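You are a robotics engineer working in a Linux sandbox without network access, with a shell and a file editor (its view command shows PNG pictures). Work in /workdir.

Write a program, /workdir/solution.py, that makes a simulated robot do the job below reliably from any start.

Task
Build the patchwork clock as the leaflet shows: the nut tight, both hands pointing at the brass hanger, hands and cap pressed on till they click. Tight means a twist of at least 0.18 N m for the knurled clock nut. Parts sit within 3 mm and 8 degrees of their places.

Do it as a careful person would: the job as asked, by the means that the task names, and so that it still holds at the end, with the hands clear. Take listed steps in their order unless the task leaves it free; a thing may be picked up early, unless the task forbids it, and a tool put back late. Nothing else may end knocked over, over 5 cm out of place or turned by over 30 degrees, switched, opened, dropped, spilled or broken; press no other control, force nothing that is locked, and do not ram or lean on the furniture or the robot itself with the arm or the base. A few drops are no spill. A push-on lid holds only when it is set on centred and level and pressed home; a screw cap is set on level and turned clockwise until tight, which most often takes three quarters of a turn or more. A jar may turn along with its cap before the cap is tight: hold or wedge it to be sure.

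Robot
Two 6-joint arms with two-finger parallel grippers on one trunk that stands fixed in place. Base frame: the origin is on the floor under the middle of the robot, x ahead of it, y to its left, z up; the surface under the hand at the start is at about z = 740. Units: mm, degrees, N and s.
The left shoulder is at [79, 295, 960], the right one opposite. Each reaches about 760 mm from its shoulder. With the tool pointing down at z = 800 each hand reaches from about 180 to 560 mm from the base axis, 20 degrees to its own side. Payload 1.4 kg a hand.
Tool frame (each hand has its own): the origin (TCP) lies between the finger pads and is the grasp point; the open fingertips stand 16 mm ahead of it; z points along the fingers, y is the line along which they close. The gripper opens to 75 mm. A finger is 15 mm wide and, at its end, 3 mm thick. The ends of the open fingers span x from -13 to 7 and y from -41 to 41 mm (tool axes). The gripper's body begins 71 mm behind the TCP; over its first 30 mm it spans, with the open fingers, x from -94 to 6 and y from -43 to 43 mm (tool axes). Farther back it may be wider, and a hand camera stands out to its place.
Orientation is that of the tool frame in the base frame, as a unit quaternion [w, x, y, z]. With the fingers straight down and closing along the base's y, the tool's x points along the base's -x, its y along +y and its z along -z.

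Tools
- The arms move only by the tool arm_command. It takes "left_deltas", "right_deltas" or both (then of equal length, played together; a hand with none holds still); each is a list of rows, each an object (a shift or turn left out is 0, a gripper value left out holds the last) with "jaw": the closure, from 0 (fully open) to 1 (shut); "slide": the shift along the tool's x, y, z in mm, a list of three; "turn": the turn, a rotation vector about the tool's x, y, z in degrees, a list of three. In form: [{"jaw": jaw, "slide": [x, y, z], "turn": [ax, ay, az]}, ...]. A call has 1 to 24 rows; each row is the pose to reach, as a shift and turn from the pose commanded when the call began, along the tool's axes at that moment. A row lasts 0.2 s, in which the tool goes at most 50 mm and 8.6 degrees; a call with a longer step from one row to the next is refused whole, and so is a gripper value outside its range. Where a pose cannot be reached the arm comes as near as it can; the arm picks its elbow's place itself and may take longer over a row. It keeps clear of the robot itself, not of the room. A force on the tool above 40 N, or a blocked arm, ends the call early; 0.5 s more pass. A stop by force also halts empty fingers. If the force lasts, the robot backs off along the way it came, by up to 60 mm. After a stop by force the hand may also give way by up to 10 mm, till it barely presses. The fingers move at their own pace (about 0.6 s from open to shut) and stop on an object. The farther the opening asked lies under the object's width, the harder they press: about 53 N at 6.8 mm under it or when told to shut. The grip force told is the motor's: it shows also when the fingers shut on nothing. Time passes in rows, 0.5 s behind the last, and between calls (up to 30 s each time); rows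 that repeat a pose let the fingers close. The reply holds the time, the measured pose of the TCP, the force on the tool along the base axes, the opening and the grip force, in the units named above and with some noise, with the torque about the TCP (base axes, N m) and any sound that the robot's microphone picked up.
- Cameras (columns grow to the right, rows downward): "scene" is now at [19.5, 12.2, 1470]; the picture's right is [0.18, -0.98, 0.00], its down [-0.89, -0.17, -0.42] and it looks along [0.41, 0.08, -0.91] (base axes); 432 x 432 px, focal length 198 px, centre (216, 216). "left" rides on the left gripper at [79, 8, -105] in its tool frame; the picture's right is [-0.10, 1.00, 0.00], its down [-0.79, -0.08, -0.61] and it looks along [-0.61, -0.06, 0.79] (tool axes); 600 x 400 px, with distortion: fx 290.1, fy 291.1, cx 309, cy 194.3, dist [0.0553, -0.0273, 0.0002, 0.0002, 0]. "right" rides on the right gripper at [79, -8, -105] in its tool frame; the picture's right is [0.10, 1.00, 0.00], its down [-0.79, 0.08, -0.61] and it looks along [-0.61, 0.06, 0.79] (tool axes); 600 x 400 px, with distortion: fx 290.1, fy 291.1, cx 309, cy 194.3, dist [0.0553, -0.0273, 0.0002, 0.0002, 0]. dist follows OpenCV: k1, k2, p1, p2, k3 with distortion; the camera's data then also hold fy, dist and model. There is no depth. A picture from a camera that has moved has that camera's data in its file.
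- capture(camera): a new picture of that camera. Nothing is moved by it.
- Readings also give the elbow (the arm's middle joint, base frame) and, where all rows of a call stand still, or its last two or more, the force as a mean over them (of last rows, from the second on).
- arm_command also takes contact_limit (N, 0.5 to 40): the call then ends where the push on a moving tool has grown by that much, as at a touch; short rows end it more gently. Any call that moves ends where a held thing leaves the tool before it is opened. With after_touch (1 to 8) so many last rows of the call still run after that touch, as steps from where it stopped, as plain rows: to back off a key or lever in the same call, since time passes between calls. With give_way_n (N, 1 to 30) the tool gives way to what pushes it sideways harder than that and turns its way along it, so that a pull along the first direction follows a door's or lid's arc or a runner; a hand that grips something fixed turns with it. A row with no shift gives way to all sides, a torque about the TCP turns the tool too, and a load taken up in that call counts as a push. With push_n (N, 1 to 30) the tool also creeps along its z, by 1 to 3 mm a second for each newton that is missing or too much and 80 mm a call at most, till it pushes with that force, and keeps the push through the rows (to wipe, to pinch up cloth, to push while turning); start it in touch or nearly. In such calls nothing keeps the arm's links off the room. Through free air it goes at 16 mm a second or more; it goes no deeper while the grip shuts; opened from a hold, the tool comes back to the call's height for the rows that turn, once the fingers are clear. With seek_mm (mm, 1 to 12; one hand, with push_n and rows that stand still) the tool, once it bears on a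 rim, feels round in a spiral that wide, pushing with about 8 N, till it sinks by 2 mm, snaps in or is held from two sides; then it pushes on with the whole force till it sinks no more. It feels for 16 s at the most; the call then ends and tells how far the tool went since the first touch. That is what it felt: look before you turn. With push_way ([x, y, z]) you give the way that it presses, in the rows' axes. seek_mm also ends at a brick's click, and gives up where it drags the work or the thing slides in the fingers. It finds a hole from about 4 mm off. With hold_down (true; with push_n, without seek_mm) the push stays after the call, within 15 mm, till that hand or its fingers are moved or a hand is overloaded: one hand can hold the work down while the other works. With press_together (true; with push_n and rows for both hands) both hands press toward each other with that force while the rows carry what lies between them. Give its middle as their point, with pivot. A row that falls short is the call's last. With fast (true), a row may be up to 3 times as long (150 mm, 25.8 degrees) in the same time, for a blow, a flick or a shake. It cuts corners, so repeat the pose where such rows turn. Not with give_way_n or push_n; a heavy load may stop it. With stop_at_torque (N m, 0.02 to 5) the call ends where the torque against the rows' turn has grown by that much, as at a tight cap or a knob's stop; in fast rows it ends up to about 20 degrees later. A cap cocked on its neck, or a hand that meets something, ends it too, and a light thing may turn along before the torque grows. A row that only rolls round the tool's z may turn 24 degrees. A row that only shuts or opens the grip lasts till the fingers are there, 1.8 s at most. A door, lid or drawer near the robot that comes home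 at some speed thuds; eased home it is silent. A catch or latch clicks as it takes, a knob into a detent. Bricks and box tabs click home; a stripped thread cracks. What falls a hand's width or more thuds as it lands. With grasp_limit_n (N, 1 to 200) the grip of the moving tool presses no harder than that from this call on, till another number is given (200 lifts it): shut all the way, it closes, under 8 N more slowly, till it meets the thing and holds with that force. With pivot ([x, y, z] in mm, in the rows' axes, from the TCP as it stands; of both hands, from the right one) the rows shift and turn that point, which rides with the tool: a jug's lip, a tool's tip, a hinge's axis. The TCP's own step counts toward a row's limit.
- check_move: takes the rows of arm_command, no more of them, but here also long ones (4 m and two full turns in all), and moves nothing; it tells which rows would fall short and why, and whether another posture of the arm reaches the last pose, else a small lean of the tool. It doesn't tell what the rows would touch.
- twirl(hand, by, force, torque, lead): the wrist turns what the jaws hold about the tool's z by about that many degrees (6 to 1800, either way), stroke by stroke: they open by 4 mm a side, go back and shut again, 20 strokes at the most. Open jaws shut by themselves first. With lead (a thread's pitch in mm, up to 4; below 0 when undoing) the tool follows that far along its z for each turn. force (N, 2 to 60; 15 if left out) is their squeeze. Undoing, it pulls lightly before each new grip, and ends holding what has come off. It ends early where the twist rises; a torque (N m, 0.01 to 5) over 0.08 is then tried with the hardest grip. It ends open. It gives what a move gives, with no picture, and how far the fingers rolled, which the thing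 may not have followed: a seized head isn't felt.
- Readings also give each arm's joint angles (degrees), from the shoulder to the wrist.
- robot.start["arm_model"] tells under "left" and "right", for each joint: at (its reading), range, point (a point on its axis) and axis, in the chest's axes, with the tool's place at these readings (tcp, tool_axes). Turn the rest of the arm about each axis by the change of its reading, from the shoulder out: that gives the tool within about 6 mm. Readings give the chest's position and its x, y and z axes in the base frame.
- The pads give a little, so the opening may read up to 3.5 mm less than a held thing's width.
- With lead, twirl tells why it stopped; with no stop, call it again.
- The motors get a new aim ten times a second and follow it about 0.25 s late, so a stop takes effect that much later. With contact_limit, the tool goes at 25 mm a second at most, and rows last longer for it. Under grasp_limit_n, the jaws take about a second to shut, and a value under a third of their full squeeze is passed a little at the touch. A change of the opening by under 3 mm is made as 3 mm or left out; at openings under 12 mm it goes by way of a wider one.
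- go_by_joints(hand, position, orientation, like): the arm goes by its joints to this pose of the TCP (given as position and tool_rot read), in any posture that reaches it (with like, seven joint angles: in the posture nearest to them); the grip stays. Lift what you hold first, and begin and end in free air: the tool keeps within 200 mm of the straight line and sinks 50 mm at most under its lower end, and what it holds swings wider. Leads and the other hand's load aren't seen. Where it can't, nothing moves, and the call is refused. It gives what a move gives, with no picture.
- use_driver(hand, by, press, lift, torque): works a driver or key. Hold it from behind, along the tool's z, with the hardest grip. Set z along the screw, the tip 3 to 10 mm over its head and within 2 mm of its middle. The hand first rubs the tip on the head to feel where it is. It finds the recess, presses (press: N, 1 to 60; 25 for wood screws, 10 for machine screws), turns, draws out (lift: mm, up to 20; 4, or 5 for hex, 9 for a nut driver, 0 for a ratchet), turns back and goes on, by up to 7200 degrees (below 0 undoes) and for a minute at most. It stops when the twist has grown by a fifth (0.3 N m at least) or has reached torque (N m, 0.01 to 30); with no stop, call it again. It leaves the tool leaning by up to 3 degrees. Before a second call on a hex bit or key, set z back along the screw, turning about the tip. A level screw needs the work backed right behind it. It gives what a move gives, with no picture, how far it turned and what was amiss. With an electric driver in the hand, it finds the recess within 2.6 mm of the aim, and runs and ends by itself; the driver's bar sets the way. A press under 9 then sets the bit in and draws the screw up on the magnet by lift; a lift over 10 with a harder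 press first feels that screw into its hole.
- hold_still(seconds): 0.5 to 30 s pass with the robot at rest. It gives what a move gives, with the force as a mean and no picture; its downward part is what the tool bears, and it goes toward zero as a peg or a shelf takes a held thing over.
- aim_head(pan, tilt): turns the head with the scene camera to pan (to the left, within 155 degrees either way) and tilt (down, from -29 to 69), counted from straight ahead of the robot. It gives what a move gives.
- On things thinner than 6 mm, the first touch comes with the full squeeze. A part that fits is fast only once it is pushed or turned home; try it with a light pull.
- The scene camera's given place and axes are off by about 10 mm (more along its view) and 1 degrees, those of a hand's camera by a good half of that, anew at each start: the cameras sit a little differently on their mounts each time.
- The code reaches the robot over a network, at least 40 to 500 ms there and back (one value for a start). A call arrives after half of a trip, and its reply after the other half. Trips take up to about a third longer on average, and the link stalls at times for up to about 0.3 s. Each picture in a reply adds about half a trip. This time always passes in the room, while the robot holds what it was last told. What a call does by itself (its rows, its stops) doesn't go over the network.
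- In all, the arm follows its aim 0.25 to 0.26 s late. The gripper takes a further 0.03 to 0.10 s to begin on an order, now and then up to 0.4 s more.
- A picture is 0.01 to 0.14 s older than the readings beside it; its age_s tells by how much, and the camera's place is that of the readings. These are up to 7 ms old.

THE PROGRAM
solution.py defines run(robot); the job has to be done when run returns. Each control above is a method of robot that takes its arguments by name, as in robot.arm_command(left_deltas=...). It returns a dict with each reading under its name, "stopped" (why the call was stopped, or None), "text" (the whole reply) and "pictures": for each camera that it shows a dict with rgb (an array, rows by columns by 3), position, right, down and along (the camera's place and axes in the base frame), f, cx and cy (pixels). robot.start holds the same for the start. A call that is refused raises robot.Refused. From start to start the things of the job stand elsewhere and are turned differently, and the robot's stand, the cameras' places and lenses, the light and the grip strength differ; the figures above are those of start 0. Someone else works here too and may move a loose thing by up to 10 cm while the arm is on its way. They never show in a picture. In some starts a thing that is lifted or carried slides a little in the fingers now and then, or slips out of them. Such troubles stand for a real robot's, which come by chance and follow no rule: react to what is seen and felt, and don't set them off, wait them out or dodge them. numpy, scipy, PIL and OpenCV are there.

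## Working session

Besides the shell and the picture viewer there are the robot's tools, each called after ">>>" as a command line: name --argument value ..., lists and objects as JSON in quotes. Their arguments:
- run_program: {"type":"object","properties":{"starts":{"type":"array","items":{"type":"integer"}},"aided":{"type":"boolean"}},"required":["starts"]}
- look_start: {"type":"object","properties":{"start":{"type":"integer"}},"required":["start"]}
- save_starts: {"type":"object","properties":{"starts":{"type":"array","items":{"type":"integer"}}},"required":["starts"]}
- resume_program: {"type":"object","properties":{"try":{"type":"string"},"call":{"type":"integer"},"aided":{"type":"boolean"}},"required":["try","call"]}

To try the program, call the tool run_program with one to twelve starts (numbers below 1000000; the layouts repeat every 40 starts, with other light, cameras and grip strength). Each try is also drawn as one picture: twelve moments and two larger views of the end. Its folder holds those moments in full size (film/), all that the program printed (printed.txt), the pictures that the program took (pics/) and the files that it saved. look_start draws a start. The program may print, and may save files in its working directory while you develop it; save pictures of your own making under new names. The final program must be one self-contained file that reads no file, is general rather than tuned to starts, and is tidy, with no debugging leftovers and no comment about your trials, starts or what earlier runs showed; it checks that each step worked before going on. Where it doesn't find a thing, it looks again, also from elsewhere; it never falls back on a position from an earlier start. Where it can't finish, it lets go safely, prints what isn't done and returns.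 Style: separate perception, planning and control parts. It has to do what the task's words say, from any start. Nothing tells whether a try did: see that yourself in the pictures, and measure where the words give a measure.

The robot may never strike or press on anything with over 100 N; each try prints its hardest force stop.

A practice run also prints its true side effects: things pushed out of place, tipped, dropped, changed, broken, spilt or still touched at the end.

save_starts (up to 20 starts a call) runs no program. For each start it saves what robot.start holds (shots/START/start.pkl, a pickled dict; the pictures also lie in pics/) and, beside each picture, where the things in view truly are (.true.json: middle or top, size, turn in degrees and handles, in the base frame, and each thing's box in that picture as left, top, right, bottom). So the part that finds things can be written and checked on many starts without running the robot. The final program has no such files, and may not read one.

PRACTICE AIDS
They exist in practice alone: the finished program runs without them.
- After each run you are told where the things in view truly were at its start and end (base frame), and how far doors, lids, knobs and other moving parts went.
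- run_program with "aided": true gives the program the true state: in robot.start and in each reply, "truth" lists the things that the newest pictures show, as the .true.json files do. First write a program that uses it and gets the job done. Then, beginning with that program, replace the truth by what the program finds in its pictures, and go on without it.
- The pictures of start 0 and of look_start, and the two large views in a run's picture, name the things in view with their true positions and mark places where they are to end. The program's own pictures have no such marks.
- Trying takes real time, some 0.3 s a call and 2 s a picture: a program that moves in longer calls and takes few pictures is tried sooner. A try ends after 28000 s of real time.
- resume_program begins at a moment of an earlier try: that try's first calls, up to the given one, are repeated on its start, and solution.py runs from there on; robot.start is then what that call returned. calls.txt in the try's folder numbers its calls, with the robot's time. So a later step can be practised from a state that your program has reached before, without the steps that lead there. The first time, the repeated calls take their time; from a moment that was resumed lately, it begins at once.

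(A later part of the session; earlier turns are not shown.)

```bash
cd /workdir && cat src/e_control.py
```

```text
# ======================================================================== control


class Trouble(Exception):
    """A step did not go as planned."""


class Stopped(Trouble):
    """The robot ended a move early."""


class Moved(Trouble):
    """A loose part is not where it was seen."""


class Arm:
    """One arm, driven joint by joint so that friction and springiness can be made up for."""

    FRICTION = np.array([0.4, 0.33, 0.33, 0.65, 0.7, 0.62])     # degrees by which an unloaded joint trails its command
    LINK_MASSES = np.array([1.0, 1.0, 1.2])                     # kg: upper arm, forearm and hand
    STIFFNESS = np.array([80.0, 80, 80, 10, 10, 10])            # N m per radian
    LEAST_STEP = np.array([0.55, 0.7, 0.8, 0.65, 0.6, 0.6])     # the least by which each is sure to break loose
    YIELD = 0.2                                                 # mm for each N that the readings sink beyond the fingers
    PLAY = 0.12                                                 # degrees lost between a motor and its link
    BASE, SHOULDER, PITCH = TRIMMERS = [0, 1, 3]                # the joints that make the fine moves

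    def __init__(self, robot, side):
        self.robot, self.side, self.kin = robot, side, Kinematics(side)
        self.sounds = ""
        self.note(robot.start)
        picture = robot.start["pictures"][side]
        axes = nearest_rotation(np.column_stack([picture["right"], picture["down"], picture["along"]]))
        self.mount = self.kin.as_read(self.reading).inverse() @ Pose(picture["position"], axes)
        self.white = table_colour(picture["rgb"])
        self.command = self.reading.copy()
        self.in_step = False                                    # whether self.command is known to be the robot's
        self.way = np.zeros(6)                                  # the way each joint was last driven
        self.bias = np.zeros(6)                                 # command less reading where a joint is slack
        self.lag = np.zeros(6)                                  # how much more than its friction it trails in a move
        self.step_lag = np.full(6, -0.05)                       # and in a short step

    def note(self, reply):
        """Takes the readings of a reply; the joint angles are refined by the finer reading of the tool's pose."""
        side, kin = self.side, self.kin
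        q = kin.joints_from_reading(reply[side + "_joint angles"])
        error = kin.as_read(q).step_to(Pose(reply[side + "_position"], from_quaternion(reply[side + "_tool_rot"])))
        weight = np.repeat([10.0, 20.0], 3)
        rows = np.vstack([kin.jacobian(q) * weight[:, None], 25 * np.eye(6)])
        self.reading = q + np.linalg.lstsq(rows, np.r_[error * weight, np.zeros(6)], rcond=None)[0]
        self.opening = float(np.clip(reply[side + "_grip_width"], 0, FULL_OPENING))
        self.force = np.array(reply.get(side + "_mean force", reply[side + "_wrist_force"]))
        self.torque = np.array(reply[side + "_ft_torque"])
        self.sounds += reply.get("text", "")

    @property
    def q(self):
        return self.reading + self.kin.offsets

    @property
    def tool(self):
        return self.kin.forward(self.q)

    @property
    def slack(self):
        """The command under which no joint pushes either way."""
        return self.reading + self.bias

    @property
    def twist_felt(self):
        """The clockwise twist (N m) beyond the last joint's friction: the lesser of two ways to reckon it."""
        spring = np.radians(self.command - self.slack)[5] * self.STIFFNESS[5]
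        return min(spring, self.torque[2]) - np.radians(self.FRICTION[5]) * self.STIFFNESS[5]

    @property
    def heard_click(self):
        return "snap" in self.sounds or "click" in self.sounds

    def friction(self, q=None):
        """Degrees by which each joint trails its command; the shoulder and the elbow the more, the more they bear."""
        tool, points, axes = self.kin.chain(self.q if q is None else q)
        middles = (points[[1, 2, 4]] + [points[2], points[3], tool.p]) / 2
        moments = [self.LINK_MASSES[j - 1:] @ np.cross(axes[j], middles[j - 1:] - points[j])[:, 2] for j in (1, 2)]
        return self.FRICTION + np.r_[0, 0.0012 * np.abs(moments), 0, 0, 0]

    def look(self):
        reply = self.robot.capture(camera=self.side)
        self.sounds += reply["text"]
        return View(reply["pictures"][self.side], self.reading, self.tool, self.mount, self.opening, self.white)

    @staticmethod
    def row(change):
        return {"slide": change.p.tolist(), "turn": to_rotvec(change.R).tolist()}

    def rows_through(self, commands):
        """The commands, with as many between them as keep each row within the robot's limits."""
        kin, rows = self.kin, [self.command]
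        for command in np.clip(commands, kin.low - [0, 0, 6, 1, 1, 1], kin.high + 1):
            for count in itertools.count(int((abs(command - rows[-1]) / [8, 8, 8, 6, 6, 8]).max()) + 1):
                between = np.linspace(rows[-1], command, count + 1)
                poses = [kin.forward(q) for q in between]
                steps = np.array([a.step_to(b) for a, b in zip(poses, poses[1:])]).reshape(-1, 2, 3)
                if (np.linalg.norm(steps, axis=2) < [43, 7.7]).all():
                    break
            rows += list(between[1:])
        return rows[1:]

    def send(self, commands, jaw=None, **options):
        """Plays joint commands as rows of tool poses."""
        while len(commands):
            commands, origin = self.rows_through(commands), self.kin.as_read(self.command).inverse()
            rows, commands = commands[:24], commands[24:]
            deltas = [self.row(origin @ self.kin.as_read(row)) for row in rows]
            if jaw is not None:
                deltas[0]["jaw"] = float(jaw)
            try:
                reply = self.robot.arm_command(**{self.side + "_deltas": deltas}, **options)
            except self.robot.Refused as refusal:
                raise Trouble(f"a move of the {self.side} arm was refused: {refusal}")
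            self.note(reply)
            self.command = rows[-1]
            if reply["stopped"]:
                self.command, self.way, self.in_step = self.slack, np.zeros(6), False
                raise Stopped(f"the {self.side} arm stopped: {reply['stopped']}")
            if "out of reach" in reply["text"]:
                self.get_in_step()
            if "leant on" in reply["text"]:
                raise Trouble(f"the {self.side} arm has touched something")

    def can_reach(self, tools, opening):
        """Asks the robot whether its body leaves the way clear to these poses, coming from farther out."""
        origin = self.kin.as_read(self.command).inverse()
        way = [Pose([340, tools[0].p[1], 900], tools[0].R), *tools]
        rows = [self.row(origin @ self.kin.as_read(self.kin.inverse(tool) - self.kin.offsets)) for tool in way]
        rows[0]["jaw"] = 1 - opening / FULL_OPENING
        return "robot's body" not in self.robot.check_move(**{self.side + "_deltas": rows})["text"]

    def get_in_step(self):
        """Gives the arm an absolute command for where it stands, so that its command is known again."""
        self.command, self.way = np.clip(self.slack, self.kin.low + 1, self.kin.high - 1), np.zeros(6)
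        pose = self.kin.as_read(self.command)
        try:
            self.note(self.robot.go_by_joints(hand=self.side, position=pose.p.tolist(), orientation=to_quaternion(pose.R),
                                              like=self.kin.reading_from_joints(self.command)))
            self.in_step = True
        except self.robot.Refused:
            self.in_step = False

    def lead(self, path):
        """Commands, a row for each joint waypoint, that lead each joint by its friction and the wrist by a row."""
        at, commands = self.reading, []
        first = command = np.clip(self.command, self.slack - self.friction(), self.slack + self.friction())
        for q in path:
            goal = q - self.kin.offsets
            moves = abs(goal - at) > 0.08
            self.way = np.where(moves, np.sign(goal - at), self.way)
            at = np.where(moves, goal, at)
            command = np.where(moves, goal + self.bias + self.way * (self.friction(q) + self.lag), command)
            commands.append(command)
        commands = np.array([first] + commands)
        commands[:-1, 3:] = commands[1:, 3:]
        return list(commands)

    def learn(self, lag, error, gain):
        """Shares the error of each driven joint out between its bias and its lag."""
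        self.bias[:] = np.clip(self.bias + gain / 2 * error, -0.5, 0.5)
        lag[:] = np.clip(lag + gain / 2 * self.way * error, -0.35, 0.35)

    def follow(self, path, rest=3, jaw=None, learning=True):
        before, commands = self.reading, self.lead(path)
        self.send(commands + commands[-1:] * rest, jaw)
        if rest >= 3 and learning:
            error = np.clip(self.command - self.slack - self.way * (self.friction() + self.lag), -0.4, 0.4)
            self.learn(self.lag, error * ((self.reading - before) * self.way > 0.5), 0.3)

    def line(self, goal, step=5.0, free=True):
        """Takes the tool straight to a pose, by so many millimetres a row; free: whether it is sure to touch nothing."""
        start = self.tool
        change = start.step_to(goal)
        turns = self.kin.nearest(goal, FINGERTIP) - self.q
        count = int(max(np.linalg.norm(change[:3]), 4 * abs(turns[:5]).max(), abs(turns[5])) / step) + 1
        self.follow([self.kin.nearest(start.nudged(change * share), FINGERTIP)
                     for share in np.linspace(0, 1, count + 1)[1:]], learning=free)

    def relax(self):
        self.send([self.slack] * 2)
        self.way = np.zeros(6)

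    def rise(self, height, rest=3):
        """Lets go of any push and goes straight up, gently at first."""
        start = self.tool
        heights = [h for h in (1, 2.5, 5, 8) if h < height] + list(np.arange(12, height, 7)) + [height]
        path = [self.kin.nearest(start.raised(h), FINGERTIP) for h in heights]
        self.relax()
        self.follow(path, rest)

    def step(self, turns, ways):
        """Turns joints a little, each arriving the given way, if need be after backing off. The rest stay slack."""
        slack, goal, friction = self.slack, self.reading + turns, self.friction()
        run_up = np.maximum(self.LEAST_STEP - turns * ways, 0)
        backs = (run_up > 0) & (ways != 0)
        backs[self.SHOULDER] &= ways[self.SHOULDER] > 0
        away = slack - backs * ways * (np.maximum(run_up, self.LEAST_STEP) + friction + self.lag)
        there = slack + turns + ways * (friction + self.step_lag)
        self.send([away] * (2 if backs.any() else 1) + [there] * 4 + [slack + turns])
        self.way = ways
        self.learn(self.step_lag, np.clip(goal - self.reading, -0.3, 0.3) * abs(ways), 0.4)

    def trims(self, point, place):
        """The turns of the trimming joints that take a point on the tool to a place, and the shift by each degree."""
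        here, turns = self.tool(point), np.zeros(6)
        rates = self.kin.jacobian(self.q, here)[:3]
        turns[self.TRIMMERS] = np.linalg.solve(rates[:, self.TRIMMERS], place - here)
        return turns, rates

    def misses(self, point, place):
        """For each joint, its share in how far a point on the tool would miss a place if the shoulder lowered it."""
        turns, rates = self.trims(point, place)
        lowering = rates[:, self.SHOULDER] / rates[2, self.SHOULDER]
        return abs(turns) * np.linalg.norm(rates - np.outer(lowering, rates[2]), axis=0)

    def poise(self, point, place, gaps, tolerance, retreat=UP):
        """Hovers so that the shoulder alone will land a point of the tool on a place.

        gaps: the least and the greatest height over it; retreat: the way in which there is room to back off.
        """
        learnt = self.bias.copy(), self.step_lag.copy()
        for leeway in [0] * 5 + [0.3, 0.3, 0.6, 1, 1.5, 1.5]:
            turns, rates = self.trims(point, place)
            drop = -rates[2, self.SHOULDER]
            gap, ways = turns[self.SHOULDER] * drop, np.zeros(6)
            if gaps[0] - leeway <= gap <= gaps[1] + leeway:
                ways = np.where(np.asarray(retreat) @ rates > 0, -1.0, 1.0)
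                ways *= self.misses(point, place) > tolerance + leeway
                if not ways.any():
                    return
            else:
                turns[self.SHOULDER] -= np.mean(gaps) / drop
                ways[self.SHOULDER] = np.sign(turns[self.SHOULDER])
            self.step(turns * abs(ways), ways)
        self.bias, self.step_lag = learnt
        raise Trouble(f"something is in the way of the {self.side} hand")

    def sink(self, point, height):
        """Lowers a point on the tool to a height, or against what stops it, by the shoulder alone."""
        here, start = self.tool(point), self.slack
        self.way = np.eye(6)[self.SHOULDER]
        start += self.way * (self.friction() + self.lag)
        goal = start + self.way * (height - here[2]) / self.kin.jacobian(self.q, here)[2, self.SHOULDER]
        self.send(list(np.linspace(start, goal, int(abs(height - here[2]) / 3) + 2)) + [goal] * 2)

    def wind_up(self, point, force, torque=(0, 0, 0), q=None):
        """By how much each joint's command must lead for a point on the tool to push (N) and twist (N m) so hard."""
        q = self.q if q is None else q
        J = self.kin.jacobian(q, self.kin.forward(q)(point))
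        return np.degrees((np.degrees(J[:3].T @ force) / 1000 + J[3:].T @ torque) / self.STIFFNESS)

    def ease_to(self, goal, rows=3):
        self.send(list(np.linspace(self.command, goal, rows + 1)[1:]) + [goal] * 2)

    def drag(self, point, shift, pull):
        """Slides a point of the tool over what it rests on, pressing lightly, against a friction of so many N."""
        turns, _ = self.trims(point, self.tool(point) + shift)
        self.way = np.sign(turns)
        self.way[self.SHOULDER] = -1 if turns[self.SHOULDER] < -0.15 else 1
        turns[[self.BASE, self.PITCH]] += self.PLAY * self.way[[self.BASE, self.PITCH]]
        resting = self.slack + self.wind_up(point, -2.0 * UP)
        eased = resting - self.friction() * np.eye(6)[self.SHOULDER]
        goal = (resting + turns + self.wind_up(point, pull * shift / np.linalg.norm(shift))
                + self.way * (self.friction() + self.lag))
        self.send([eased] + list(np.linspace(eased, goal, 4)) + [goal] * 2)

    def wiggle(self, point, push):
        """Presses a point of the tool down and sways it round, so that what has caught in a mouth slides in."""
        self.way = np.eye(6)[self.SHOULDER]
        pressing = self.slack + self.wind_up(point, -push * UP) + self.way * self.friction()
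        sways = np.array([self.wind_up(point, 2.0 * rot_z(angle)[:, 0]) for angle in range(0, 480, 60)])
        driven = [self.BASE, self.PITCH]
        sways[:, driven] *= 1 + self.FRICTION[driven] / abs(sways[:, driven]).max(0)
        self.send([(self.command + pressing) / 2, pressing, *(pressing + sways), pressing, pressing])

    def press(self, point, force, torque=(0, 0, 0), rows=3):
        spring = self.wind_up(point, force, torque)
        self.way = np.sign(spring) * (abs(spring) > 0.3)
        self.ease_to(self.slack + spring + np.clip(spring, -0.5, 0.5) * [0, 1, 1, 0, 0, 0], rows)

    def let_up(self, point):
        """Takes a hard push off gradually."""
        self.press(point, -3 * UP, rows=6)

    def twist(self, point, angle, push=0.0, end=None, **options):
        """Turns the tool about the upright through a point on it, which pushes down; end: the pose to arrive in."""
        end = end or self.tool.swung(point, angle)
        path = [self.kin.nearest(end.swung(point, -left), point)
                for left in np.linspace(angle, 0, int(abs(angle) / 7) + 2)[1:]]
        commands = [command + self.wind_up(point, -push * UP, q=q)
                    for command, q in zip(self.lead(path), [self.q] + path)]
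        self.send(commands + commands[-1:] * 2, **options)

    def open(self, opening):
        self.send([self.command] * 2, 1 - min(opening, FULL_OPENING) / FULL_OPENING)

    def squeeze(self, force):
        self.send([self.command] * 4, 1, grasp_limit_n=force)
```

```bash
cd /workdir && cat ed.py dev.py build.py main_all.py && wc -l hooks.py harness.py && cat hooks.py
```

```text
def sub(f,a,b,cnt=1):
    s=open(f).read();assert a in s,(f,a);open(f,'w').write(s.replace(a,b,cnt))
def between(f,a,b,new):
    s=open(f).read();i=s.index(a);j=s.index(b,i) if b else len(s);open(f,'w').write(s[:i]+new+s[j:])
A,B,C,D,E,F=['/workdir/src/'+n for n in ('a_geometry.py','b_shapes.py','c_perception.py','d_planning.py','e_control.py','f_task.py')]
import glob,pickle,json,sys
_src=''.join(open(f).read() for f in sorted(glob.glob('/workdir/src/*.py')))
exec(compile(_src,'SRC','exec'))
open('/workdir/tmp/SRC.py','w').write(_src)
from mont import mont
np.set_printoptions(precision=2,suppress=True,linewidth=200)
def rundir(run): return sorted(glob.glob(f'/workdir/runs/{run}*'),key=len)[0]
def load(run): return pickle.load(open(glob.glob(f'/workdir/runs/{run}*/log.pkl')[0],'rb'))
def draw(view,items,scale=3):
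    im=cv2.resize(np.ascontiguousarray(view.raw[...,::-1]),None,fx=scale,fy=scale,interpolation=cv2.INTER_CUBIC)
    for solids,pose,col in items:
        for s in solids:
            u=(view.project(pose(s))+.5)*scale-.5
            cv2.polylines(im,[cv2.convexHull(np.round(np.clip(u,-9000,9000)*8).astype(np.int32))],True,col,1,cv2.LINE_AA,3)
    return im
def crop(im,view,p,w,h,scale=3):
    u=(view.project(p)*scale).astype(int);x=int(np.clip(u[0]-w//2,0,im.shape[1]-w));y=int(np.clip(u[1]-h//2,0,im.shape[0]-h));return im[y:y+h,x:x+w]
exec(open('/workdir/harness.py').read())
def replies(run):
    f=open(rundir(run)+'/replies.pkl','rb');out={}
    while True:
        try: n,name,kw,r=pickle.load(f)
        except EOFError: return out
        r['name'],r['kw']=name,kw
        if name=='capture': r={**{k:v for k,v in out[n-1].items() if k.startswith(('left','right'))},**r}
        out[n]=r
def state(run,n): return load_state(open(f'{rundir(run)}/state_{n}.pkl','rb').read())
def view_of(arm,r):
    arm.note(r);p=dict(r['pictures'][arm.side]);p['rgb']=cv2.imdecode(p['rgb'],1)
    return View(p,arm.reading,arm.tool,arm.mount,arm.opening,arm.white)
import os,re as _re
def checkpoints(run): return sorted(int(_re.search(r'\d+',f)[0]) for f in os.listdir(rundir(run)) if f.startswith('state'))
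def state_before(run,n): return state(run,max(c for c in checkpoints(run) if c<=n))
#!/usr/bin/env python
"""build.py [main.py] [run:call ...]  ->  solution.py with the dev harness; 'final' -> the clean file"""
import sys,glob,base64,zlib,re
src=''.join(open(f).read() for f in sorted(glob.glob('/workdir/src/*.py')))
if sys.argv[1:]==['final']:
    open('/workdir/solution.py','w').write(src);sys.exit()
main=[a for a in sys.argv[1:] if a.endswith('.py')] or ['main_all.py'];states=[]
for a in sys.argv[1:]:
    if ':' in a:
        run,n=a.split(':');d='/workdir/runs/'+run
        clock=int(re.search(r'\[%s (\d+)s\] CHECKPOINT'%n,open(d+'/log.txt').read())[1])
        states.append((clock,int(n),base64.b64encode(zlib.compress(open(f'{d}/state_{n}.pkl','rb').read())).decode()))
open('/workdir/solution.py','w').write(src+open('/workdir/harness.py').read()+'STATES=%r\n'%states+open('/workdir/hooks.py').read()+open(main[0]).read())
LIMIT = 1700
def main(b):
    try:
        if not STATE: b.take_stock()
        b.build()
    except Trouble as e: print('stopping:', e)
    b.withdraw()
    print(b.report()[:60], b.scene.skews and {k.name[:4]: round(v, 1) for k, v in b.scene.skews.items()})
    if b.scene.plate is not None:
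        b.look_around(b.scene.level_plate.p, 2)
        b.withdraw()
   70 hooks.py
   79 harness.py
  149 total
def hooks():
    def rel(b): return b.scene.plate.inverse() @ b.hold.where
    def on_seat(b):
        r = rel(b)
        if b.hold.kind.is_petal: r = min(PETAL_SEATS, key=lambda s: np.linalg.norm(s.p - r.p)).inverse() @ r
        return pz(r)
    def true_rel(b):
        T = getattr(SPY, 'truth', None) or []
        P = [t for t in T if 'plate' in t['name']]
        if not P: return ''
        y = P[0]['yaw'] + 90; P = level_pose([*(np.array(P[0]['centre'][:2]) - 15 * rot_z(y)[:2, 0]), 764], y)
        t = min(T, key=lambda t: np.linalg.norm(np.array(t['centre']) - b.hold.where.p) + 99 * (b.hold.kind.name.split()[0] not in t['name']))
        r = P.inverse() @ level_pose(np.array(t['centre']) - UP * t['size'][2] / 2, t['yaw'] + 90)
        if b.hold.kind.is_hand: r = r @ Pose([-(b.hold.kind.radius - 9) / 2, 0, 0])
        if b.hold.kind.is_petal: r = min(PETAL_SEATS, key=lambda s: np.linalg.norm(s.p - r.p)).inverse() @ r
        return f'TRUE {r.p.round(1)} {r.yaw:.0f} tilt {t["tilt"]}'
    wrap_('Builder', 'take_stock', None, lambda r, c, b: (log('offsets', [a.kin.offsets for a in b.arms], 'plate', b.scene.plate.p, b.scene.plate.yaw), [log(' part', p.kind.name, p.pose.p, round(p.pose.yaw)) for p in b.scene.loose]))
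    wrap_(None, 'plan_carry', lambda *a, **k: (checkpoint(B, 'plan ' + (a[2][0].kind.name if a[2] else '-')), time.process_time())[1],
          lambda r, c, *a, **k: log('PLAN', r and (r.part.kind.name, r.start.arm.side, 'lean', r.start.grip.lean, 'exact', r.start.grip.exact, 'cramp %.0f' % r.start.cramp, 'from', r.part.pose.p, 'to', r.end.pose.p, 'seat' if r.seat else 'RELAY', 'q', r.start.q.round(), r.end.q.round()), '%.1fs' % (time.process_time() - c)))
    wrap_('Builder', 'sight_part', lambda b, arm, part: part.pose, lambda r, c, b, arm, part: log(' sight', c.step_to(r)))
    wrap_('Hold', 'measure', None, lambda r, c, h, v, *a, **k: log('  hold', pz(h.tool_for(Pose()).inverse().inverse() @ h.grip.tool.inverse()), 'ag %.2f' % h.agreement, 'w', h.arm.opening))
    wrap_('Builder', 'sight_plate', lambda b, *a, **k: b.scene.plate, lambda r, c, b, *a, **k: log('  plate', c.step_to(b.scene.plate), *((on_seat(b), true_rel(b)) if b.hold and not b.hold.kind.is_petal else ())))
    wrap_('Builder', 'observe', None, lambda r, c, b, *a, **k: log(' on seat', on_seat(b), true_rel(b)))
    wrap_('Arm', 'can_reach', None, lambda r, c, *a, **k: log('  can_reach', r))
    wrap_('Arm', 'step', lambda a, t, w: a.reading.copy(), lambda r, c, a, t, w: log('   step', *[f'J{j+1}{"+" if w[j] > 0 else "-"} want {t[j]:.2f} got {a.reading[j] - c[j]:.2f} (bias {a.bias[j]:.2f} lag {a.step_lag[j]:.2f})' for j in np.flatnonzero(w)], 'others %.2f' % abs((a.reading - c)[w == 0]).max()))
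    wrap_('Arm', 'poise', lambda *a: SPY.n, lambda r, c, a, p, place, *x: log('  poised in', SPY.n - c, a.misses(p, place)[[0, 3]], 'gap %.1f' % (a.tool(p)[2] - place[2])))
    wrap_('Search', 'next_stroke', None, lambda r, c, s, o, h, *a: log(' STROKE from', o, 'to', s.end[:2], 'handy', h[:2]))
    wrap_('Arm', 'drag', lambda a, *x: a.reading.copy(), lambda r, c, a, p, sh, f: log('   drag pull %.1f' % f, 'moved', a.reading - c))
    wrap_('Arm', 'line', None, lambda r, c, a, goal, *x, **k: log('   line miss', goal.step_to(a.tool), 'F', a.force))
    wrap_('Arm', 'sink', None, lambda r, c, a, p, h, *x, **k: log('  sink left %.2f' % (a.tool(p)[2] - h), B.hold and on_seat(B)))
    wrap_('Arm', 'squeeze', None, lambda r, c, a, f: log(' squeeze', a.opening))
    wrap_('Builder', 'travel', None, lambda r, c, b, a, goal, *x, **k: log('  travel miss', a.side, goal.step_to(a.tool)))
    for n in ('pick', 'set_down', 'fit_petal', 'thread_on', 'release', 'fit_on_shaft', 'free_hands', 'search', 'inspect', 'review_plate', 'sweep', 'slide_plate', 'set_hand', 'tighten', 'press_on'):
        wrap_('Builder', n, lambda b, *a, n=n, **k: (log(n.upper()), n.startswith('fit') and checkpoint(b, n)), None)
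    wrap_(None, 'find_strays', None, lambda r, c, v, k, *a: log(' STRAYS', k.name, [(p.p, round(p.tilt), round(p.yaw)) for p in r]))
    wrap_('Builder', 'carry')
    wrap_('Builder', 'feel_for', lambda b, s, p, m, d, n: log('FEEL', b.hold.kind.name, 'mouth z %.1f depth %.1f' % (m[2], d)), lambda r, c, b, s, p, m, *x: log('FELT', r, b.scene.plate.inverse()(b.hold.where(p)) - m, true_rel(b)))
    wrap_('Arm', 'wiggle', lambda a, p, f: a.tool(p), lambda r, c, a, p, f: log('   wiggle moved', B.scene.plate.R.T @ (a.tool(p) - c), 'F', a.force))
    wrap_('Arm', 'get_in_step', None, lambda r, c, a: log('   in step', a.side))
    wrap_('Builder', 'lower', None, lambda r, c, b, **k: log('LOWERED', on_seat(b), true_rel(b)))
    wrap_('Hold', 'correct_height', None, lambda r, c, h, e: log('  corrected %.2f' % e))
    wrap_('Arm', 'press', None, lambda r, c, a, p, f, *x, **k: log('PRESS', f[2], 'F', a.force, 'at', B.scene.plate.inverse()(a.tool(p)), 'lead %.0f' % (a.kin.forward(a.command).p - a.kin.forward(a.reading).p)[2], 'w', a.opening))
    wrap_('Builder', 'tighten', lambda b: checkpoint(b, 'tighten'))
    wrap_('Builder', 'press_on', lambda b, k: checkpoint(b, 'press_on ' + k.name))
    wrap_('Builder', 'snug_up', None, lambda r, c, b, a, m: log('SNUG', r, '%.2f' % a.twist_felt))
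    wrap_('Builder', 'calibrate', None, lambda r, c, b, v: log('CALIBRATE', r))
    wrap_('Arm', 'twist', None, lambda r, c, a, p, ang, push=0, **k: push and log('TWIST', ang, push, 'J6 defl %.2f' % (a.command - a.slack)[5], 'T', a.torque, 'F', a.force, 'w', a.opening, 'at', B.scene.plate.inverse()(a.tool(p))))
    wrap_('Builder', 'grip_on_shaft', None, lambda r, c, b, st, f: log('GRIP', b.scene.plate.inverse()(st.arm.tool(r)), 'yaw %.1f' % b.scene.plate.yaw, tr('plate', 'd clock nut')))
    wrap_('Builder', 'shows_seated', None, lambda r, c, b, s, kind, *a, **k: log(' SEATED', kind.name, r, len(s), b.scene.skews.get(kind, '')))
    wrap_(None, 'fit_part', None, lambda r, c, v, kind, start, *a, **k: log('    fit', kind.name, fz(r), (start.inverse() @ r.pose).p, to_rotvec(start.R.T @ r.pose.R)))
    wrap_(None, 'fit_plate', None, lambda r, c, *a, **k: log('    fit plate', fz(r)) if B.scene.loose or B.scene.built else None)
HOOKS.append(hooks)
_run = run
def run(robot):
    global SPY, B, STATE
    _, STATE_N, STATE = min(STATES, key=lambda s: abs(s[0] - robot.start.get('clock', 0))) if STATES and robot.start.get('clock', 1) > 0.5 else (0, 0, None)
    SPY = Spy(robot, STATE_N); install(); t = time.process_time()
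    try:
        if STATE:
            B = load_state(zlib.decompress(base64.b64decode(STATE)), SPY)
            log('RESUMED', robot.start.get('clock'))
        else:
            B = Builder(SPY)
        main(B)
    except Exception:
        log(traceback.format_exc()); print(traceback.format_exc()[-200:])
    try: checkpoint(B, 'end')
    except Exception as e: print('no checkpoint', e)
    print('calls', SPY.n, 'clock', SPY.clock, 'cpu %.0f' % (time.process_time() - t))
def tr(*names): return [(t['centre'], t['yaw'], t['tilt']) for n in names for t in getattr(SPY, 'truth', []) if n in t['name']]
```

```bash
cd /workdir && cat harness.py tsight.py tyel.py; ls tmp/*.pkl | head -50
```

```text
# ======================================================================== DEV HARNESS
import pickle, io, base64, time, functools, traceback, re, os, zlib
np.set_printoptions(precision=2, suppress=True, linewidth=220)
LOGF = None
def log(*a):
    global LOGF
    if LOGF is None: LOGF = open('log.txt', 'w')
    print(f'[{SPY.n} {SPY.clock:.0f}s]', *a, file=LOGF); LOGF.flush()
class Spy:
    def __init__(s, robot, n=0):
        s.truth = []; s.limit = globals().get('LIMIT', 1300)
        s.robot, s.start, s.Refused, s.n, s.pics, s.clock = robot, robot.start, robot.Refused, n, 0, 0
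        s.f = open('replies.pkl', 'wb'); s.keep(('start', {}, robot.start)); s.last = robot.start
    def keep(s, item):
        name, kw, r = item
        r = dict(r); r['pictures'] = {c: {**p, 'rgb': cv2.imencode('.png', p['rgb'], [cv2.IMWRITE_PNG_COMPRESSION, 1])[1]} for c, p in r.get('pictures', {}).items()}
        pickle.dump((s.n, name, kw, r), s.f); s.f.flush()
    def __getattr__(s, name):
        f = getattr(s.robot, name)
        def call(**kw):
            if s.n > s.limit: raise RuntimeError('call limit')
            try: r = f(**kw)
            except s.Refused as e:
                log('REFUSED', name, e); raise
            s.n += 1; s.clock = r.get('clock', s.clock); s.keep((name, kw, r)); s.last = r
            if r.get('truth'): s.truth = r['truth']
            extra = [l for l in r['text'].splitlines() if not re.match(r'^(clock|left_|right_|chest|head pan|stops so far|pictures?\b|\w+ joints allow)', l.strip()) and l.strip()]
            if name != 'capture' and (extra or r['stopped']): log('  TEXT', name, r['stopped'], ' | '.join(extra)[:400])
            return r
        return call
def _shared():
    d = {}
    for i, k in enumerate(KINDS):
        d['K%d' % i] = k
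        for j, g in enumerate(GRIPS[k]): d['G%d_%d' % (i, j)] = g
        for j, g in enumerate(PINCHES[k]): d['P%d_%d' % (i, j)] = g
    for i, s in enumerate(PETAL_SEATS): d['S%d' % i] = s
    for k, s in globals().get('SEATS', {}).items():
        for j, t in enumerate(s):
            if not k.is_petal: d['T%s%d' % (k.name, j)] = t
    return d
def dump_state(b):
    ids = {id(v): k for k, v in _shared().items() if k[0] not in 'GP'}; ids[id(SPY)] = 'robot'
    for k, v in globals().items():
        if isinstance(v, type) and v.__module__ == Pose.__module__: ids[id(v)] = 'C' + k
    class P(pickle.Pickler):
        def persistent_id(s, o): return ids.get(id(o))
    f = io.BytesIO(); P(f, 2).dump(b); return f.getvalue()
def load_state(data, robot=None):
    d = _shared(); d['robot'] = robot
    class U(pickle.Unpickler):
        def persistent_load(s, k): return globals()[k[1:]] if k[0] == 'C' else d.get(k, GRIPS[PETALS[0]][0])
    b = U(io.BytesIO(data)).load()
    for k, v in vars(Scene()).items(): vars(b.scene).setdefault(k, v)
    for a in b.arms: vars(a.kin).setdefault('foot', Pose())
    return b
def checkpoint(b, tag=''):
    open('state_%d.pkl' % SPY.n, 'wb').write(dump_state(b)); log('CHECKPOINT', SPY.n, tag)
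def wrap_(owner, name, before=None, after=None):
    g = globals(); f = g.get(name) if owner is None else getattr(g.get(owner), name, None)
    if f is None: return
    @functools.wraps(f)
    def w(*a, **k):
        c = before(*a, **k) if before else None
        try: r = f(*a, **k)
        except Trouble as e:
            if not getattr(e, 'told', 0): e.told = 1; log('TROUBLE in', name, e)
            raise
        if after: after(r, c, *a, **k)
        return r
    if owner is None: g[name] = w
    else: setattr(g[owner], name, w)
def pz(p): return f'{p.p} rv{to_rotvec(p.R)}'
def fz(f): return f'ag {f.agreement:.2f} n {f.points} vis {f.visible:.2f}'
def install():
    for line in HOOKS: line()
HOOKS = []
from dev import *
from multiprocessing import Pool
def one(f):
    st,caps,(pp,py),parts,T=pickle.load(open(f,'rb'));b=load_state(st);b.scene.plate=plate=level_pose(pp,py);b.scene.built=[]
    views=[view_of(b.arms[list(r['pictures'])[0]=='right'],r) for n,r in caps[-29:]];caps=caps[-29:];behind=b.scene.plate_solids()
    groups=[]
    for (n,_),view in zip(caps,views):
        def wanted(point):
            return (np.linalg.norm(point - view.camera.p) < 620 and point[0] < 850 and abs(point[1]) < 720 and flat_distance(point, plate.p) > PLATE_RADIUS - 10)
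        for kind in KINDS:
            for fit in find_parts(view, kind, TABLE_HEIGHT, wanted, behind):
                weight = (fit.agreement * fit.visible) ** 2 * 300 / np.linalg.norm(fit.pose.p - view.camera.p)
                group = next((g for g in groups if g[0] is kind and flat_distance(g[1][0][1].p, fit.pose.p) < 18), None)
                if group is None: groups.append((kind, [(weight, fit.pose,n,view.camera.p)]))
                else: group[1].append((weight, fit.pose,n,view.camera.p))
    out=[]
    for k,seen in groups:
        p=max(seen,key=lambda s:s[0])[1].p
        true=any(k.name==kn and flat_distance(p,q)<20 for kn,q in parts)
        could=sum(bool(v.inside(v.project(p),12)) and not v.covered(v.hidden(behind),v.project(p)) and np.linalg.norm(p-v.camera.p)<620 for v in views)
        out.append((f[10:-4],k.name,true,len(seen),could,round(sum(s[0] for s in seen),2),round(max(s[0] for s in seen),2),p[:2].round().tolist(),[s[2] for s in seen][:4],np.array([[s[0],*s[1].p,*s[3]] for s in seen])))
    return out
if __name__=='__main__':
    rows=sum(Pool(2).map(one,sorted(glob.glob('tmp/stock_*.pkl'))),[]);pickle.dump(rows,open('tmp/sight.pkl','wb'))
from dev import *
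ims=[]
for f in sorted(glob.glob('tmp/stock_038*.pkl')):
    st,caps,(pp,py),parts,T=pickle.load(open(f,'rb'));b=load_state(st)
    A=[];Bq=[];pts=[]
    for n,r in caps[-29:]:
        v=view_of(b.arms[list(r['pictures'])[0]=='right'],r);m=(v.likeness('yellow')>.5)&~v.hidden()
        for px in blobs(cv2.morphologyEx(m.astype(np.uint8),cv2.MORPH_CLOSE,np.ones((7,7))),100):
            s=v.on_plane(px,740.);e=np.sqrt(np.linalg.eigvalsh(np.cov(s[:,:2].T))*12)
            px=px[m[px[:,1],px[:,0]]];h=np.median(v.hsv[px[:,1],px[:,0]],axis=0)
            if any(k=='yellow petal' and flat_distance(q,s.mean(0))<20 for k,q in parts): A.append(h)
            elif e[1]>100 and e[0]<50 and s[:,0].mean()<400: Bq.append(h);pts.append(s[:,:2])
    P=np.vstack(pts);k=np.polyfit(P[:,1],P[:,0],1);res=P[:,0]-np.polyval(k,P[:,1])
    gaps=sorted((round(q[0]-np.polyval(k,q[1])),kn) for kn,q in parts)[:3]
    print(f[10:-4],'petal',np.percentile(A,[10,90],axis=0).T.ravel(),'ruler',np.percentile(Bq,[10,90],axis=0).T.ravel(),len(Bq),'line',k,'res',np.percentile(res,[1,99]),'y',np.percentile(P[:,1],[0.2,99.8]),gaps)
tmp/bench.pkl
tmp/cal7.pkl
tmp/close_hour.pkl
tmp/close_medallion.pkl
tmp/finger.pkl
tmp/fits.pkl
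tmp/hands.pkl
tmp/kin_0.pkl
tmp/kin_1.pkl
tmp/kin_10.pkl
tmp/kin_12.pkl
tmp/kin_15.pkl
tmp/kin_2.pkl
tmp/kin_3.pkl
tmp/kin_4.pkl
tmp/kin_5.pkl
tmp/kin_6.pkl
tmp/kin_8.pkl
tmp/kin_9.pkl
tmp/kinfit.pkl
tmp/lag.pkl
tmp/plate.pkl
tmp/plate2.pkl
tmp/platecases.pkl
tmp/seat3.pkl
tmp/seats.pkl
tmp/sight.pkl
tmp/stock_037_start1.pkl
tmp/stock_037_start10.pkl
tmp/stock_037_start11.pkl
tmp/stock_037_start12.pkl
tmp/stock_037_start15.pkl
tmp/stock_037_start2.pkl
tmp/stock_037_start3.pkl
tmp/stock_037_start4.pkl
tmp/stock_037_start5.pkl
tmp/stock_037_start7.pkl
tmp/stock_037_start8.pkl
tmp/stock_037_start9.pkl
tmp/stock_038_start0.pkl
tmp/stock_038_start13.pkl
tmp/stock_038_start14.pkl
tmp/stock_038_start15.pkl
tmp/stock_038_start16.pkl
tmp/stock_038_start17.pkl
tmp/stock_038_start18.pkl
tmp/stock_038_start19.pkl
tmp/stock_038_start2.pkl
tmp/stock_038_start4.pkl
tmp/stock_038_start5.pkl
```

```bash
cd /workdir && for s in 14 15 17 18 19 5; do echo "== $s"; tail -n 14 runs/038_start$s/printed.txt | cut -c1-220; done; cat tl.py | head -30
```

```text
== 14
the right arm stopped: stopped in row 9 (right hand): the force on the tool passed its limit at 53 N (the readings are from after the stop); the commanded pose is now the measured one; trying again
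the right arm stopped: stopped in row 8 (right hand): the force on the tool passed its limit at 56 N (the readings are from after the stop); the commanded pose is now the measured one; trying again
the right arm stopped: stopped in row 8 (right hand): the force on the tool passed its limit at 56 N (the readings are from after the stop); the commanded pose is now the measured one; trying again
the right arm stopped: stopped in row 9 (right hand): the force on the tool passed its limit at 53 N (the readings are from after the stop); the commanded pose is now the measured one; trying again
the right arm stopped: stopped in row 8 (right hand): the force on the tool passed its limit at 55 N (the readings are from after the stop); the commanded pose is now the measured one; trying again
the right arm stopped: stopped in row 8 (right hand): the force on the tool passed its limit at 54 N (the readings are from after the stop); the commanded pose is now the measured one; trying again
stopping: there is no headway with the green petal
the right arm stopped: stopped in row 9 (right hand): the force on the tool passed its limit at 50 N (the readings are from after the stop); the commanded pose is now the measured one
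the right arm stopped: stopped in row 8 (right hand): the force on the tool passed its limit at 54 N (the readings are from after the stop); the commanded pose is now the measured one
the right arm stopped: stopped in row 9 (right hand): the force on the tool passed its limit at 49 N (the readings are from after the stop); the commanded pose is now the measured one
not done: fitting the green petal, fitting the blue petal, f {}
_path>.Stopped: the right arm stopped: stopped in row 9 (right hand): the force on the tool passed its limit at 51 N (the readings are from after the stop); the commanded pose is now the measured one

calls 391 clock 789.1 cpu 37
== 15
the cap is no longer there; trying again
the cap is no longer there; trying again
the cap is no longer there; trying again
the cap is no longer there; trying again
the cap is no longer there; trying again
the cap is out of reach; trying again
stopping: there is no headway with the cap
^^^^^^^^^^^^^^^^^^^^^^^
  File "solution.py", line 2596, in call
    if s.n > s.limit: raise RuntimeError('call limit')
                      ^^^^^^^^^^^^^^^^^^^^^^^^^^^^^^^^
RuntimeError: call limit

calls 1701 clock 3688.9 cpu 206
== 17
the yellow petal is nowhere to be seen; trying again
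the yellow petal is no longer there; trying again
the yellow petal is no longer there; trying again
the yellow petal is nowhere to be seen; trying again
the yellow petal is nowhere to be seen; trying again
the yellow petal is no longer there; trying again
the yellow petal is no longer there; trying again
the yellow petal is nowhere to be seen; trying again
the yellow petal is nowhere to be seen; trying again
the yellow petal is nowhere to be seen; trying again
the yellow petal is nowhere to be seen; trying again
stopping: there is no headway with the yellow petal
not done: fitting the yellow petal, fitting the green petal, {}
calls 1383 clock 2831.4 cpu 113
== 18
the yellow petal is no longer there; trying again
the yellow petal is no longer there; trying again
the yellow petal is no longer there; trying again
the yellow petal is no longer there; trying again
the yellow petal is no longer there; trying again
the yellow petal is no longer there; trying again
the yellow petal is no longer there; trying again
the yellow petal is no longer there; trying again
the yellow petal is no longer there; trying again
the yellow petal is no longer there; trying again
the yellow petal is no longer there; trying again
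stopping: there is no headway with the yellow petal
not done: fitting the yellow petal, fitting the green petal, {}
calls 929 clock 2002.7 cpu 74
== 19
the yellow petal does not go onto its rib; trying again
the green petal does not go onto its rib; trying again
the cap does not go down the shaft; trying again
the clock is built {'hour': -0.7, 'minu': -1.1}
calls 1554 clock 3327.7 cpu 106
== 5
the clock is built {'hour': -7.9, 'minu': 5.9}
calls 1094 clock 2545.5 cpu 67
"""tl.py RUN [starts]: timeline of each start"""
import sys,glob,re
for d in sorted(glob.glob(f'/workdir/runs/{sys.argv[1]}*'),key=lambda d:int(d.split('start')[1])):
    if len(sys.argv)>2 and d.split('start')[1] not in sys.argv[2].split(','): continue
    out=[];strokes=0
    for l in open(d+'/log.txt'):
        m=re.match(r'\[(\d+) \d+s\] (.*)',l)
        if not m: continue
        n,t=m.groups();t=t.strip()
        if t.startswith('STROKE'): strokes+=1
        e=None
        if t.startswith('PLAN') and 'None' not in t[:12]:
            k=re.search(r"'([a-z ]+)', '(\w)",t);e=k[1][:3]+k[2].upper()+('>' if 'RELAY' in t else '')
        elif t.startswith('TROUBLE'): e='!'+' '.join(t.split()[2:3])
        elif re.match(r'(TIGHTEN|PRESS_ON|SET_HAND|SLIDE_PLATE|SEARCH|REVIEW_PLATE)',t): e=t.split()[0][:6]
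        if e:
            if strokes: out.append(f'({strokes})');strokes=0
            out.append(f'{n}:{e}' if e[0]!='!' else e)
    print(d.split('start')[1],' '.join(out),n,'\n')
```

```bash
cd /workdir && W=230 ./lg 038_start14 "PLAN|TROUBLE|TEXT|travel miss| part |offsets" 0 330 | tail -n 60; cat lg
```

```text
[60 127s] travel miss left [-0.83 0.77 -0.81 0.13 0.49 -0.08]
[62 133s] travel miss left [-1.18 -1.29 0.42 0.15 0.03 -0.15]
[65 141s] travel miss left [-0.62 -0.22 -0.9 -0.13 0.19 0.11]
[67 145s] travel miss left [-1.42 0.26 -1.83 -0.01 0.5 -0. ]
[70 154s] travel miss left [-2.4 0.09 -0.99 -0.02 0.5 -0.06]
[73 162s] travel miss right [-1.13 -0.54 -1.32 -0.06 0.23 0. ]
[74 162s] offsets [[-0.01, 0.8 , -0.03, 1.76, -0.1 , -3.17], [ 0.49, 0.7 , -0.02, 0.85, -1.49, 0.34]] plate [434.01 156.4 763.5 ] -91.8546659582792
[74 162s] part blue petal [571.26 175.56 740. ] 84
[74 162s] part green petal [490.34 335.67 740. ] 48
[74 162s] part yellow petal [641.06 115.28 740. ] 108
[74 162s] part nut [297. 233.75 740. ] 0
[74 162s] part cap [ 479.48 -240.23 740. ] 0
[74 162s] part red petal [622.92 -17.14 740. ] -27
[74 162s] part pink petal [592.4 349.86 740. ] -82
[74 162s] part blue petal [594.38 -96.85 740. ] -10
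[74 162s] part pink petal [523.12 -35.5 740. ] -82
[74 162s] part purple petal [ 521.1 -332.89 740. ] 115
[74 162s] part hour hand [ 352.26 -153.05 740. ] -95
[74 162s] part minute hand [ 432.23 -269.93 740. ] 78
[74 162s] part yellow petal [443.95 465.39 740. ] 177
[74 162s] part red petal [343.72 381.88 740. ] 71
[74 162s] part purple petal [606.11 511.31 740. ] -70
[74 162s] part green petal [ 436.64 -383.06 740. ] 141
[74 162s] part medallion [404.5 557.35 740. ] 0
[74 162s] PLAN (red petal, left, lean, 20, exact, True, cramp 0, from, [343.72, 381.88, 740. ], to, [435.75, 209.87, 763.5 ], seat, q, [ 18., 19., 49., 7., -12., 36.], [-15., 29., 26., 16., 4., -12.] 0.1s
[76 187s] travel miss right [-0.71 1.04 0.63 0.34 0.26 0.16]
[78 191s] travel miss left [-1.51 -0.95 -1.08 0.11 0.1 -0.1 ]
[93 219s] travel miss left [ 0.18 -0.31 -0.81 0.06 -0.04 0.31]
[106 239s] PLAN (red petal, right, lean, 40, exact, False, cramp 0, from, [622.92, -17.14, 740. ], to, [350., 0., 740.], RELAY, q, [ 25., 67., -31., 15., 9., -10.], [ 58., 47., 5., 41., -39., 93.] 0.4s
[107 244s] travel miss left [-0.68 -0.78 0.25 -0.39 0.04 0.17]
[110 254s] travel miss right [ 2.09 -1.34 1.87 0.1 -0.38 -0.08]
[122 278s] travel miss right [-1.22 0.56 -0.45 0.17 0.48 0. ]
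[129 289s] PLAN (red petal, left, lean, 20, exact, True, cramp 0, from, [349.22, -1.44, 740. ], to, [433.05, 102.38, 763.5 ], seat, q, [-49., 39., 15., 21., 12., -37.], [-30., 36., 14., 23., 9., -28.] 0.0s
[131 296s] travel miss right [ 0.48 0.55 -0.71 0.01 -0.18 0.15]
[134 304s] travel miss left [-1.64 0.6 -0.32 0.3 0.17 0.16]
[148 330s] travel miss left [-1.83 0.47 -0.64 0.01 0.31 0.06]
[161 350s] PLAN (yellow petal, left, lean, 25, exact, True, cramp 0, from, [443.95, 465.39, 740. ], to, [461.39, 201.23, 763.5 ], seat, q, [ 19., 40., 13., 28., 23., -66.], [-13., 31., 24., 12., -8., 17.] 0.0s
[163 357s] travel miss left [-0.76 0.41 -0.08 -0.23 0.03 -0.09]
[176 383s] travel miss left [-2.79 0.82 -2.46 0.21 0.46 -0.31]
[198 419s] PLAN (yellow petal, left, lean, 35, exact, False, cramp 0, from, [641.06, 115.28, 740. ], to, [390., 340., 740.], RELAY, q, [-19., 69., -36., 24., 7., -11.], [ -4., 32., 32., 27., 35., -90.] 0.4s
[200 426s] travel miss left [ 0.34 0.09 -2.03 -0.09 0.02 -0.17]
[212 449s] travel miss left [ 0.08 -0.45 -1.14 -0.24 -0.18 -0.13]
[219 460s] PLAN (yellow petal, left, lean, 20, exact, True, cramp 0, from, [390.01, 340.61, 740. ], to, [405.9 , 110.68, 763.5 ], seat, q, [ 10., 29., 32., 26., -19., 79.], [-29., 30., 24., 17., -1., 1.] 0.0s
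[221 468s] travel miss left [ 4.46 0.65 1.44 0.38 -0.48 -0.29]
[233 490s] travel miss left [-0.26 0.74 0.94 0.12 -0.11 0.09]
[258 532s] PLAN (green petal, left, lean, 20, exact, True, cramp 0, from, [490.34, 335.67, 740. ], to, [480.01, 180.57, 763.5 ], seat, q, [ 7., 42., 10., 26., -15., 47.], [-15., 40., 7., 30., -15., 45.] 0.1s
[259 538s] travel miss left [-1.03 0.56 0.02 -0.16 0.03 -0.14]
[271 559s] travel miss left [0.17 0.53 0.16 0.16 0.05 0.21]
[293 595s] PLAN (green petal, right, lean, 20, exact, True, cramp 0, from, [ 436.64, -383.06, 740. ], to, [310., 20., 740.], RELAY, q, [-16., 37., 19., 27., 18., -66.], [ 49., 41., 9., 36., 21., -80.] 0.5s
[295 602s] travel miss left [-0.02 -0.32 2.39 0.22 -0.22 -0.06]
[297 608s] travel miss right [-9.6 17.9 -0.91 3.54 3.11 -1.85]
[312 634s] TROUBLE in poise something is in the way of the right hand
[316 642s] TEXT arm_command stopped in row 10 (right hand: the force on the tool passed its limit at 41 N (the readings are from after the stop; the commanded pose is now the measured one stopped in row 10 (right hand: the force o
[316 642s] TROUBLE in travel the right arm stopped: stopped in row 10 (right hand: the force on the tool passed its limit at 41 N (the readings are from after the stop; the commanded pose is now the measured one
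[320 652s] travel miss right [-1.5 -1.19 0.95 -0.24 -0.04 0.36]
[322 659s] travel miss left [-3.25 -1.02 -4.46 -0.04 0.55 -0.04]
[324 663s] travel miss left [-2.16 0.14 -2.94 -0.12 0.43 0.46]
[326 668s] travel miss left [-2.01 0.17 -2.78 0.16 0.57 0.01]
[328 672s] travel miss left [-0.45 0.01 -1.59 -0.21 0.07 0.02]
[330 677s] travel miss right [-15.7 28.07 10.06 5.26 4.48 -0.42]
#!/bin/bash
# lg run pattern [from] : filtered log
f=$(ls -d /workdir/runs/$1*|head -1)/log.txt
awk -F'[[ ]' -v a=${3:-0} -v b=${4:-99999} '($2+0>=a && $2+0<=b) || !/^\[/' $f | grep -E "$2" | sed -E "s/array\(|np.float64\(|'|\)//g; s/ +/ /g" | cut -c1-${W:-170}
```

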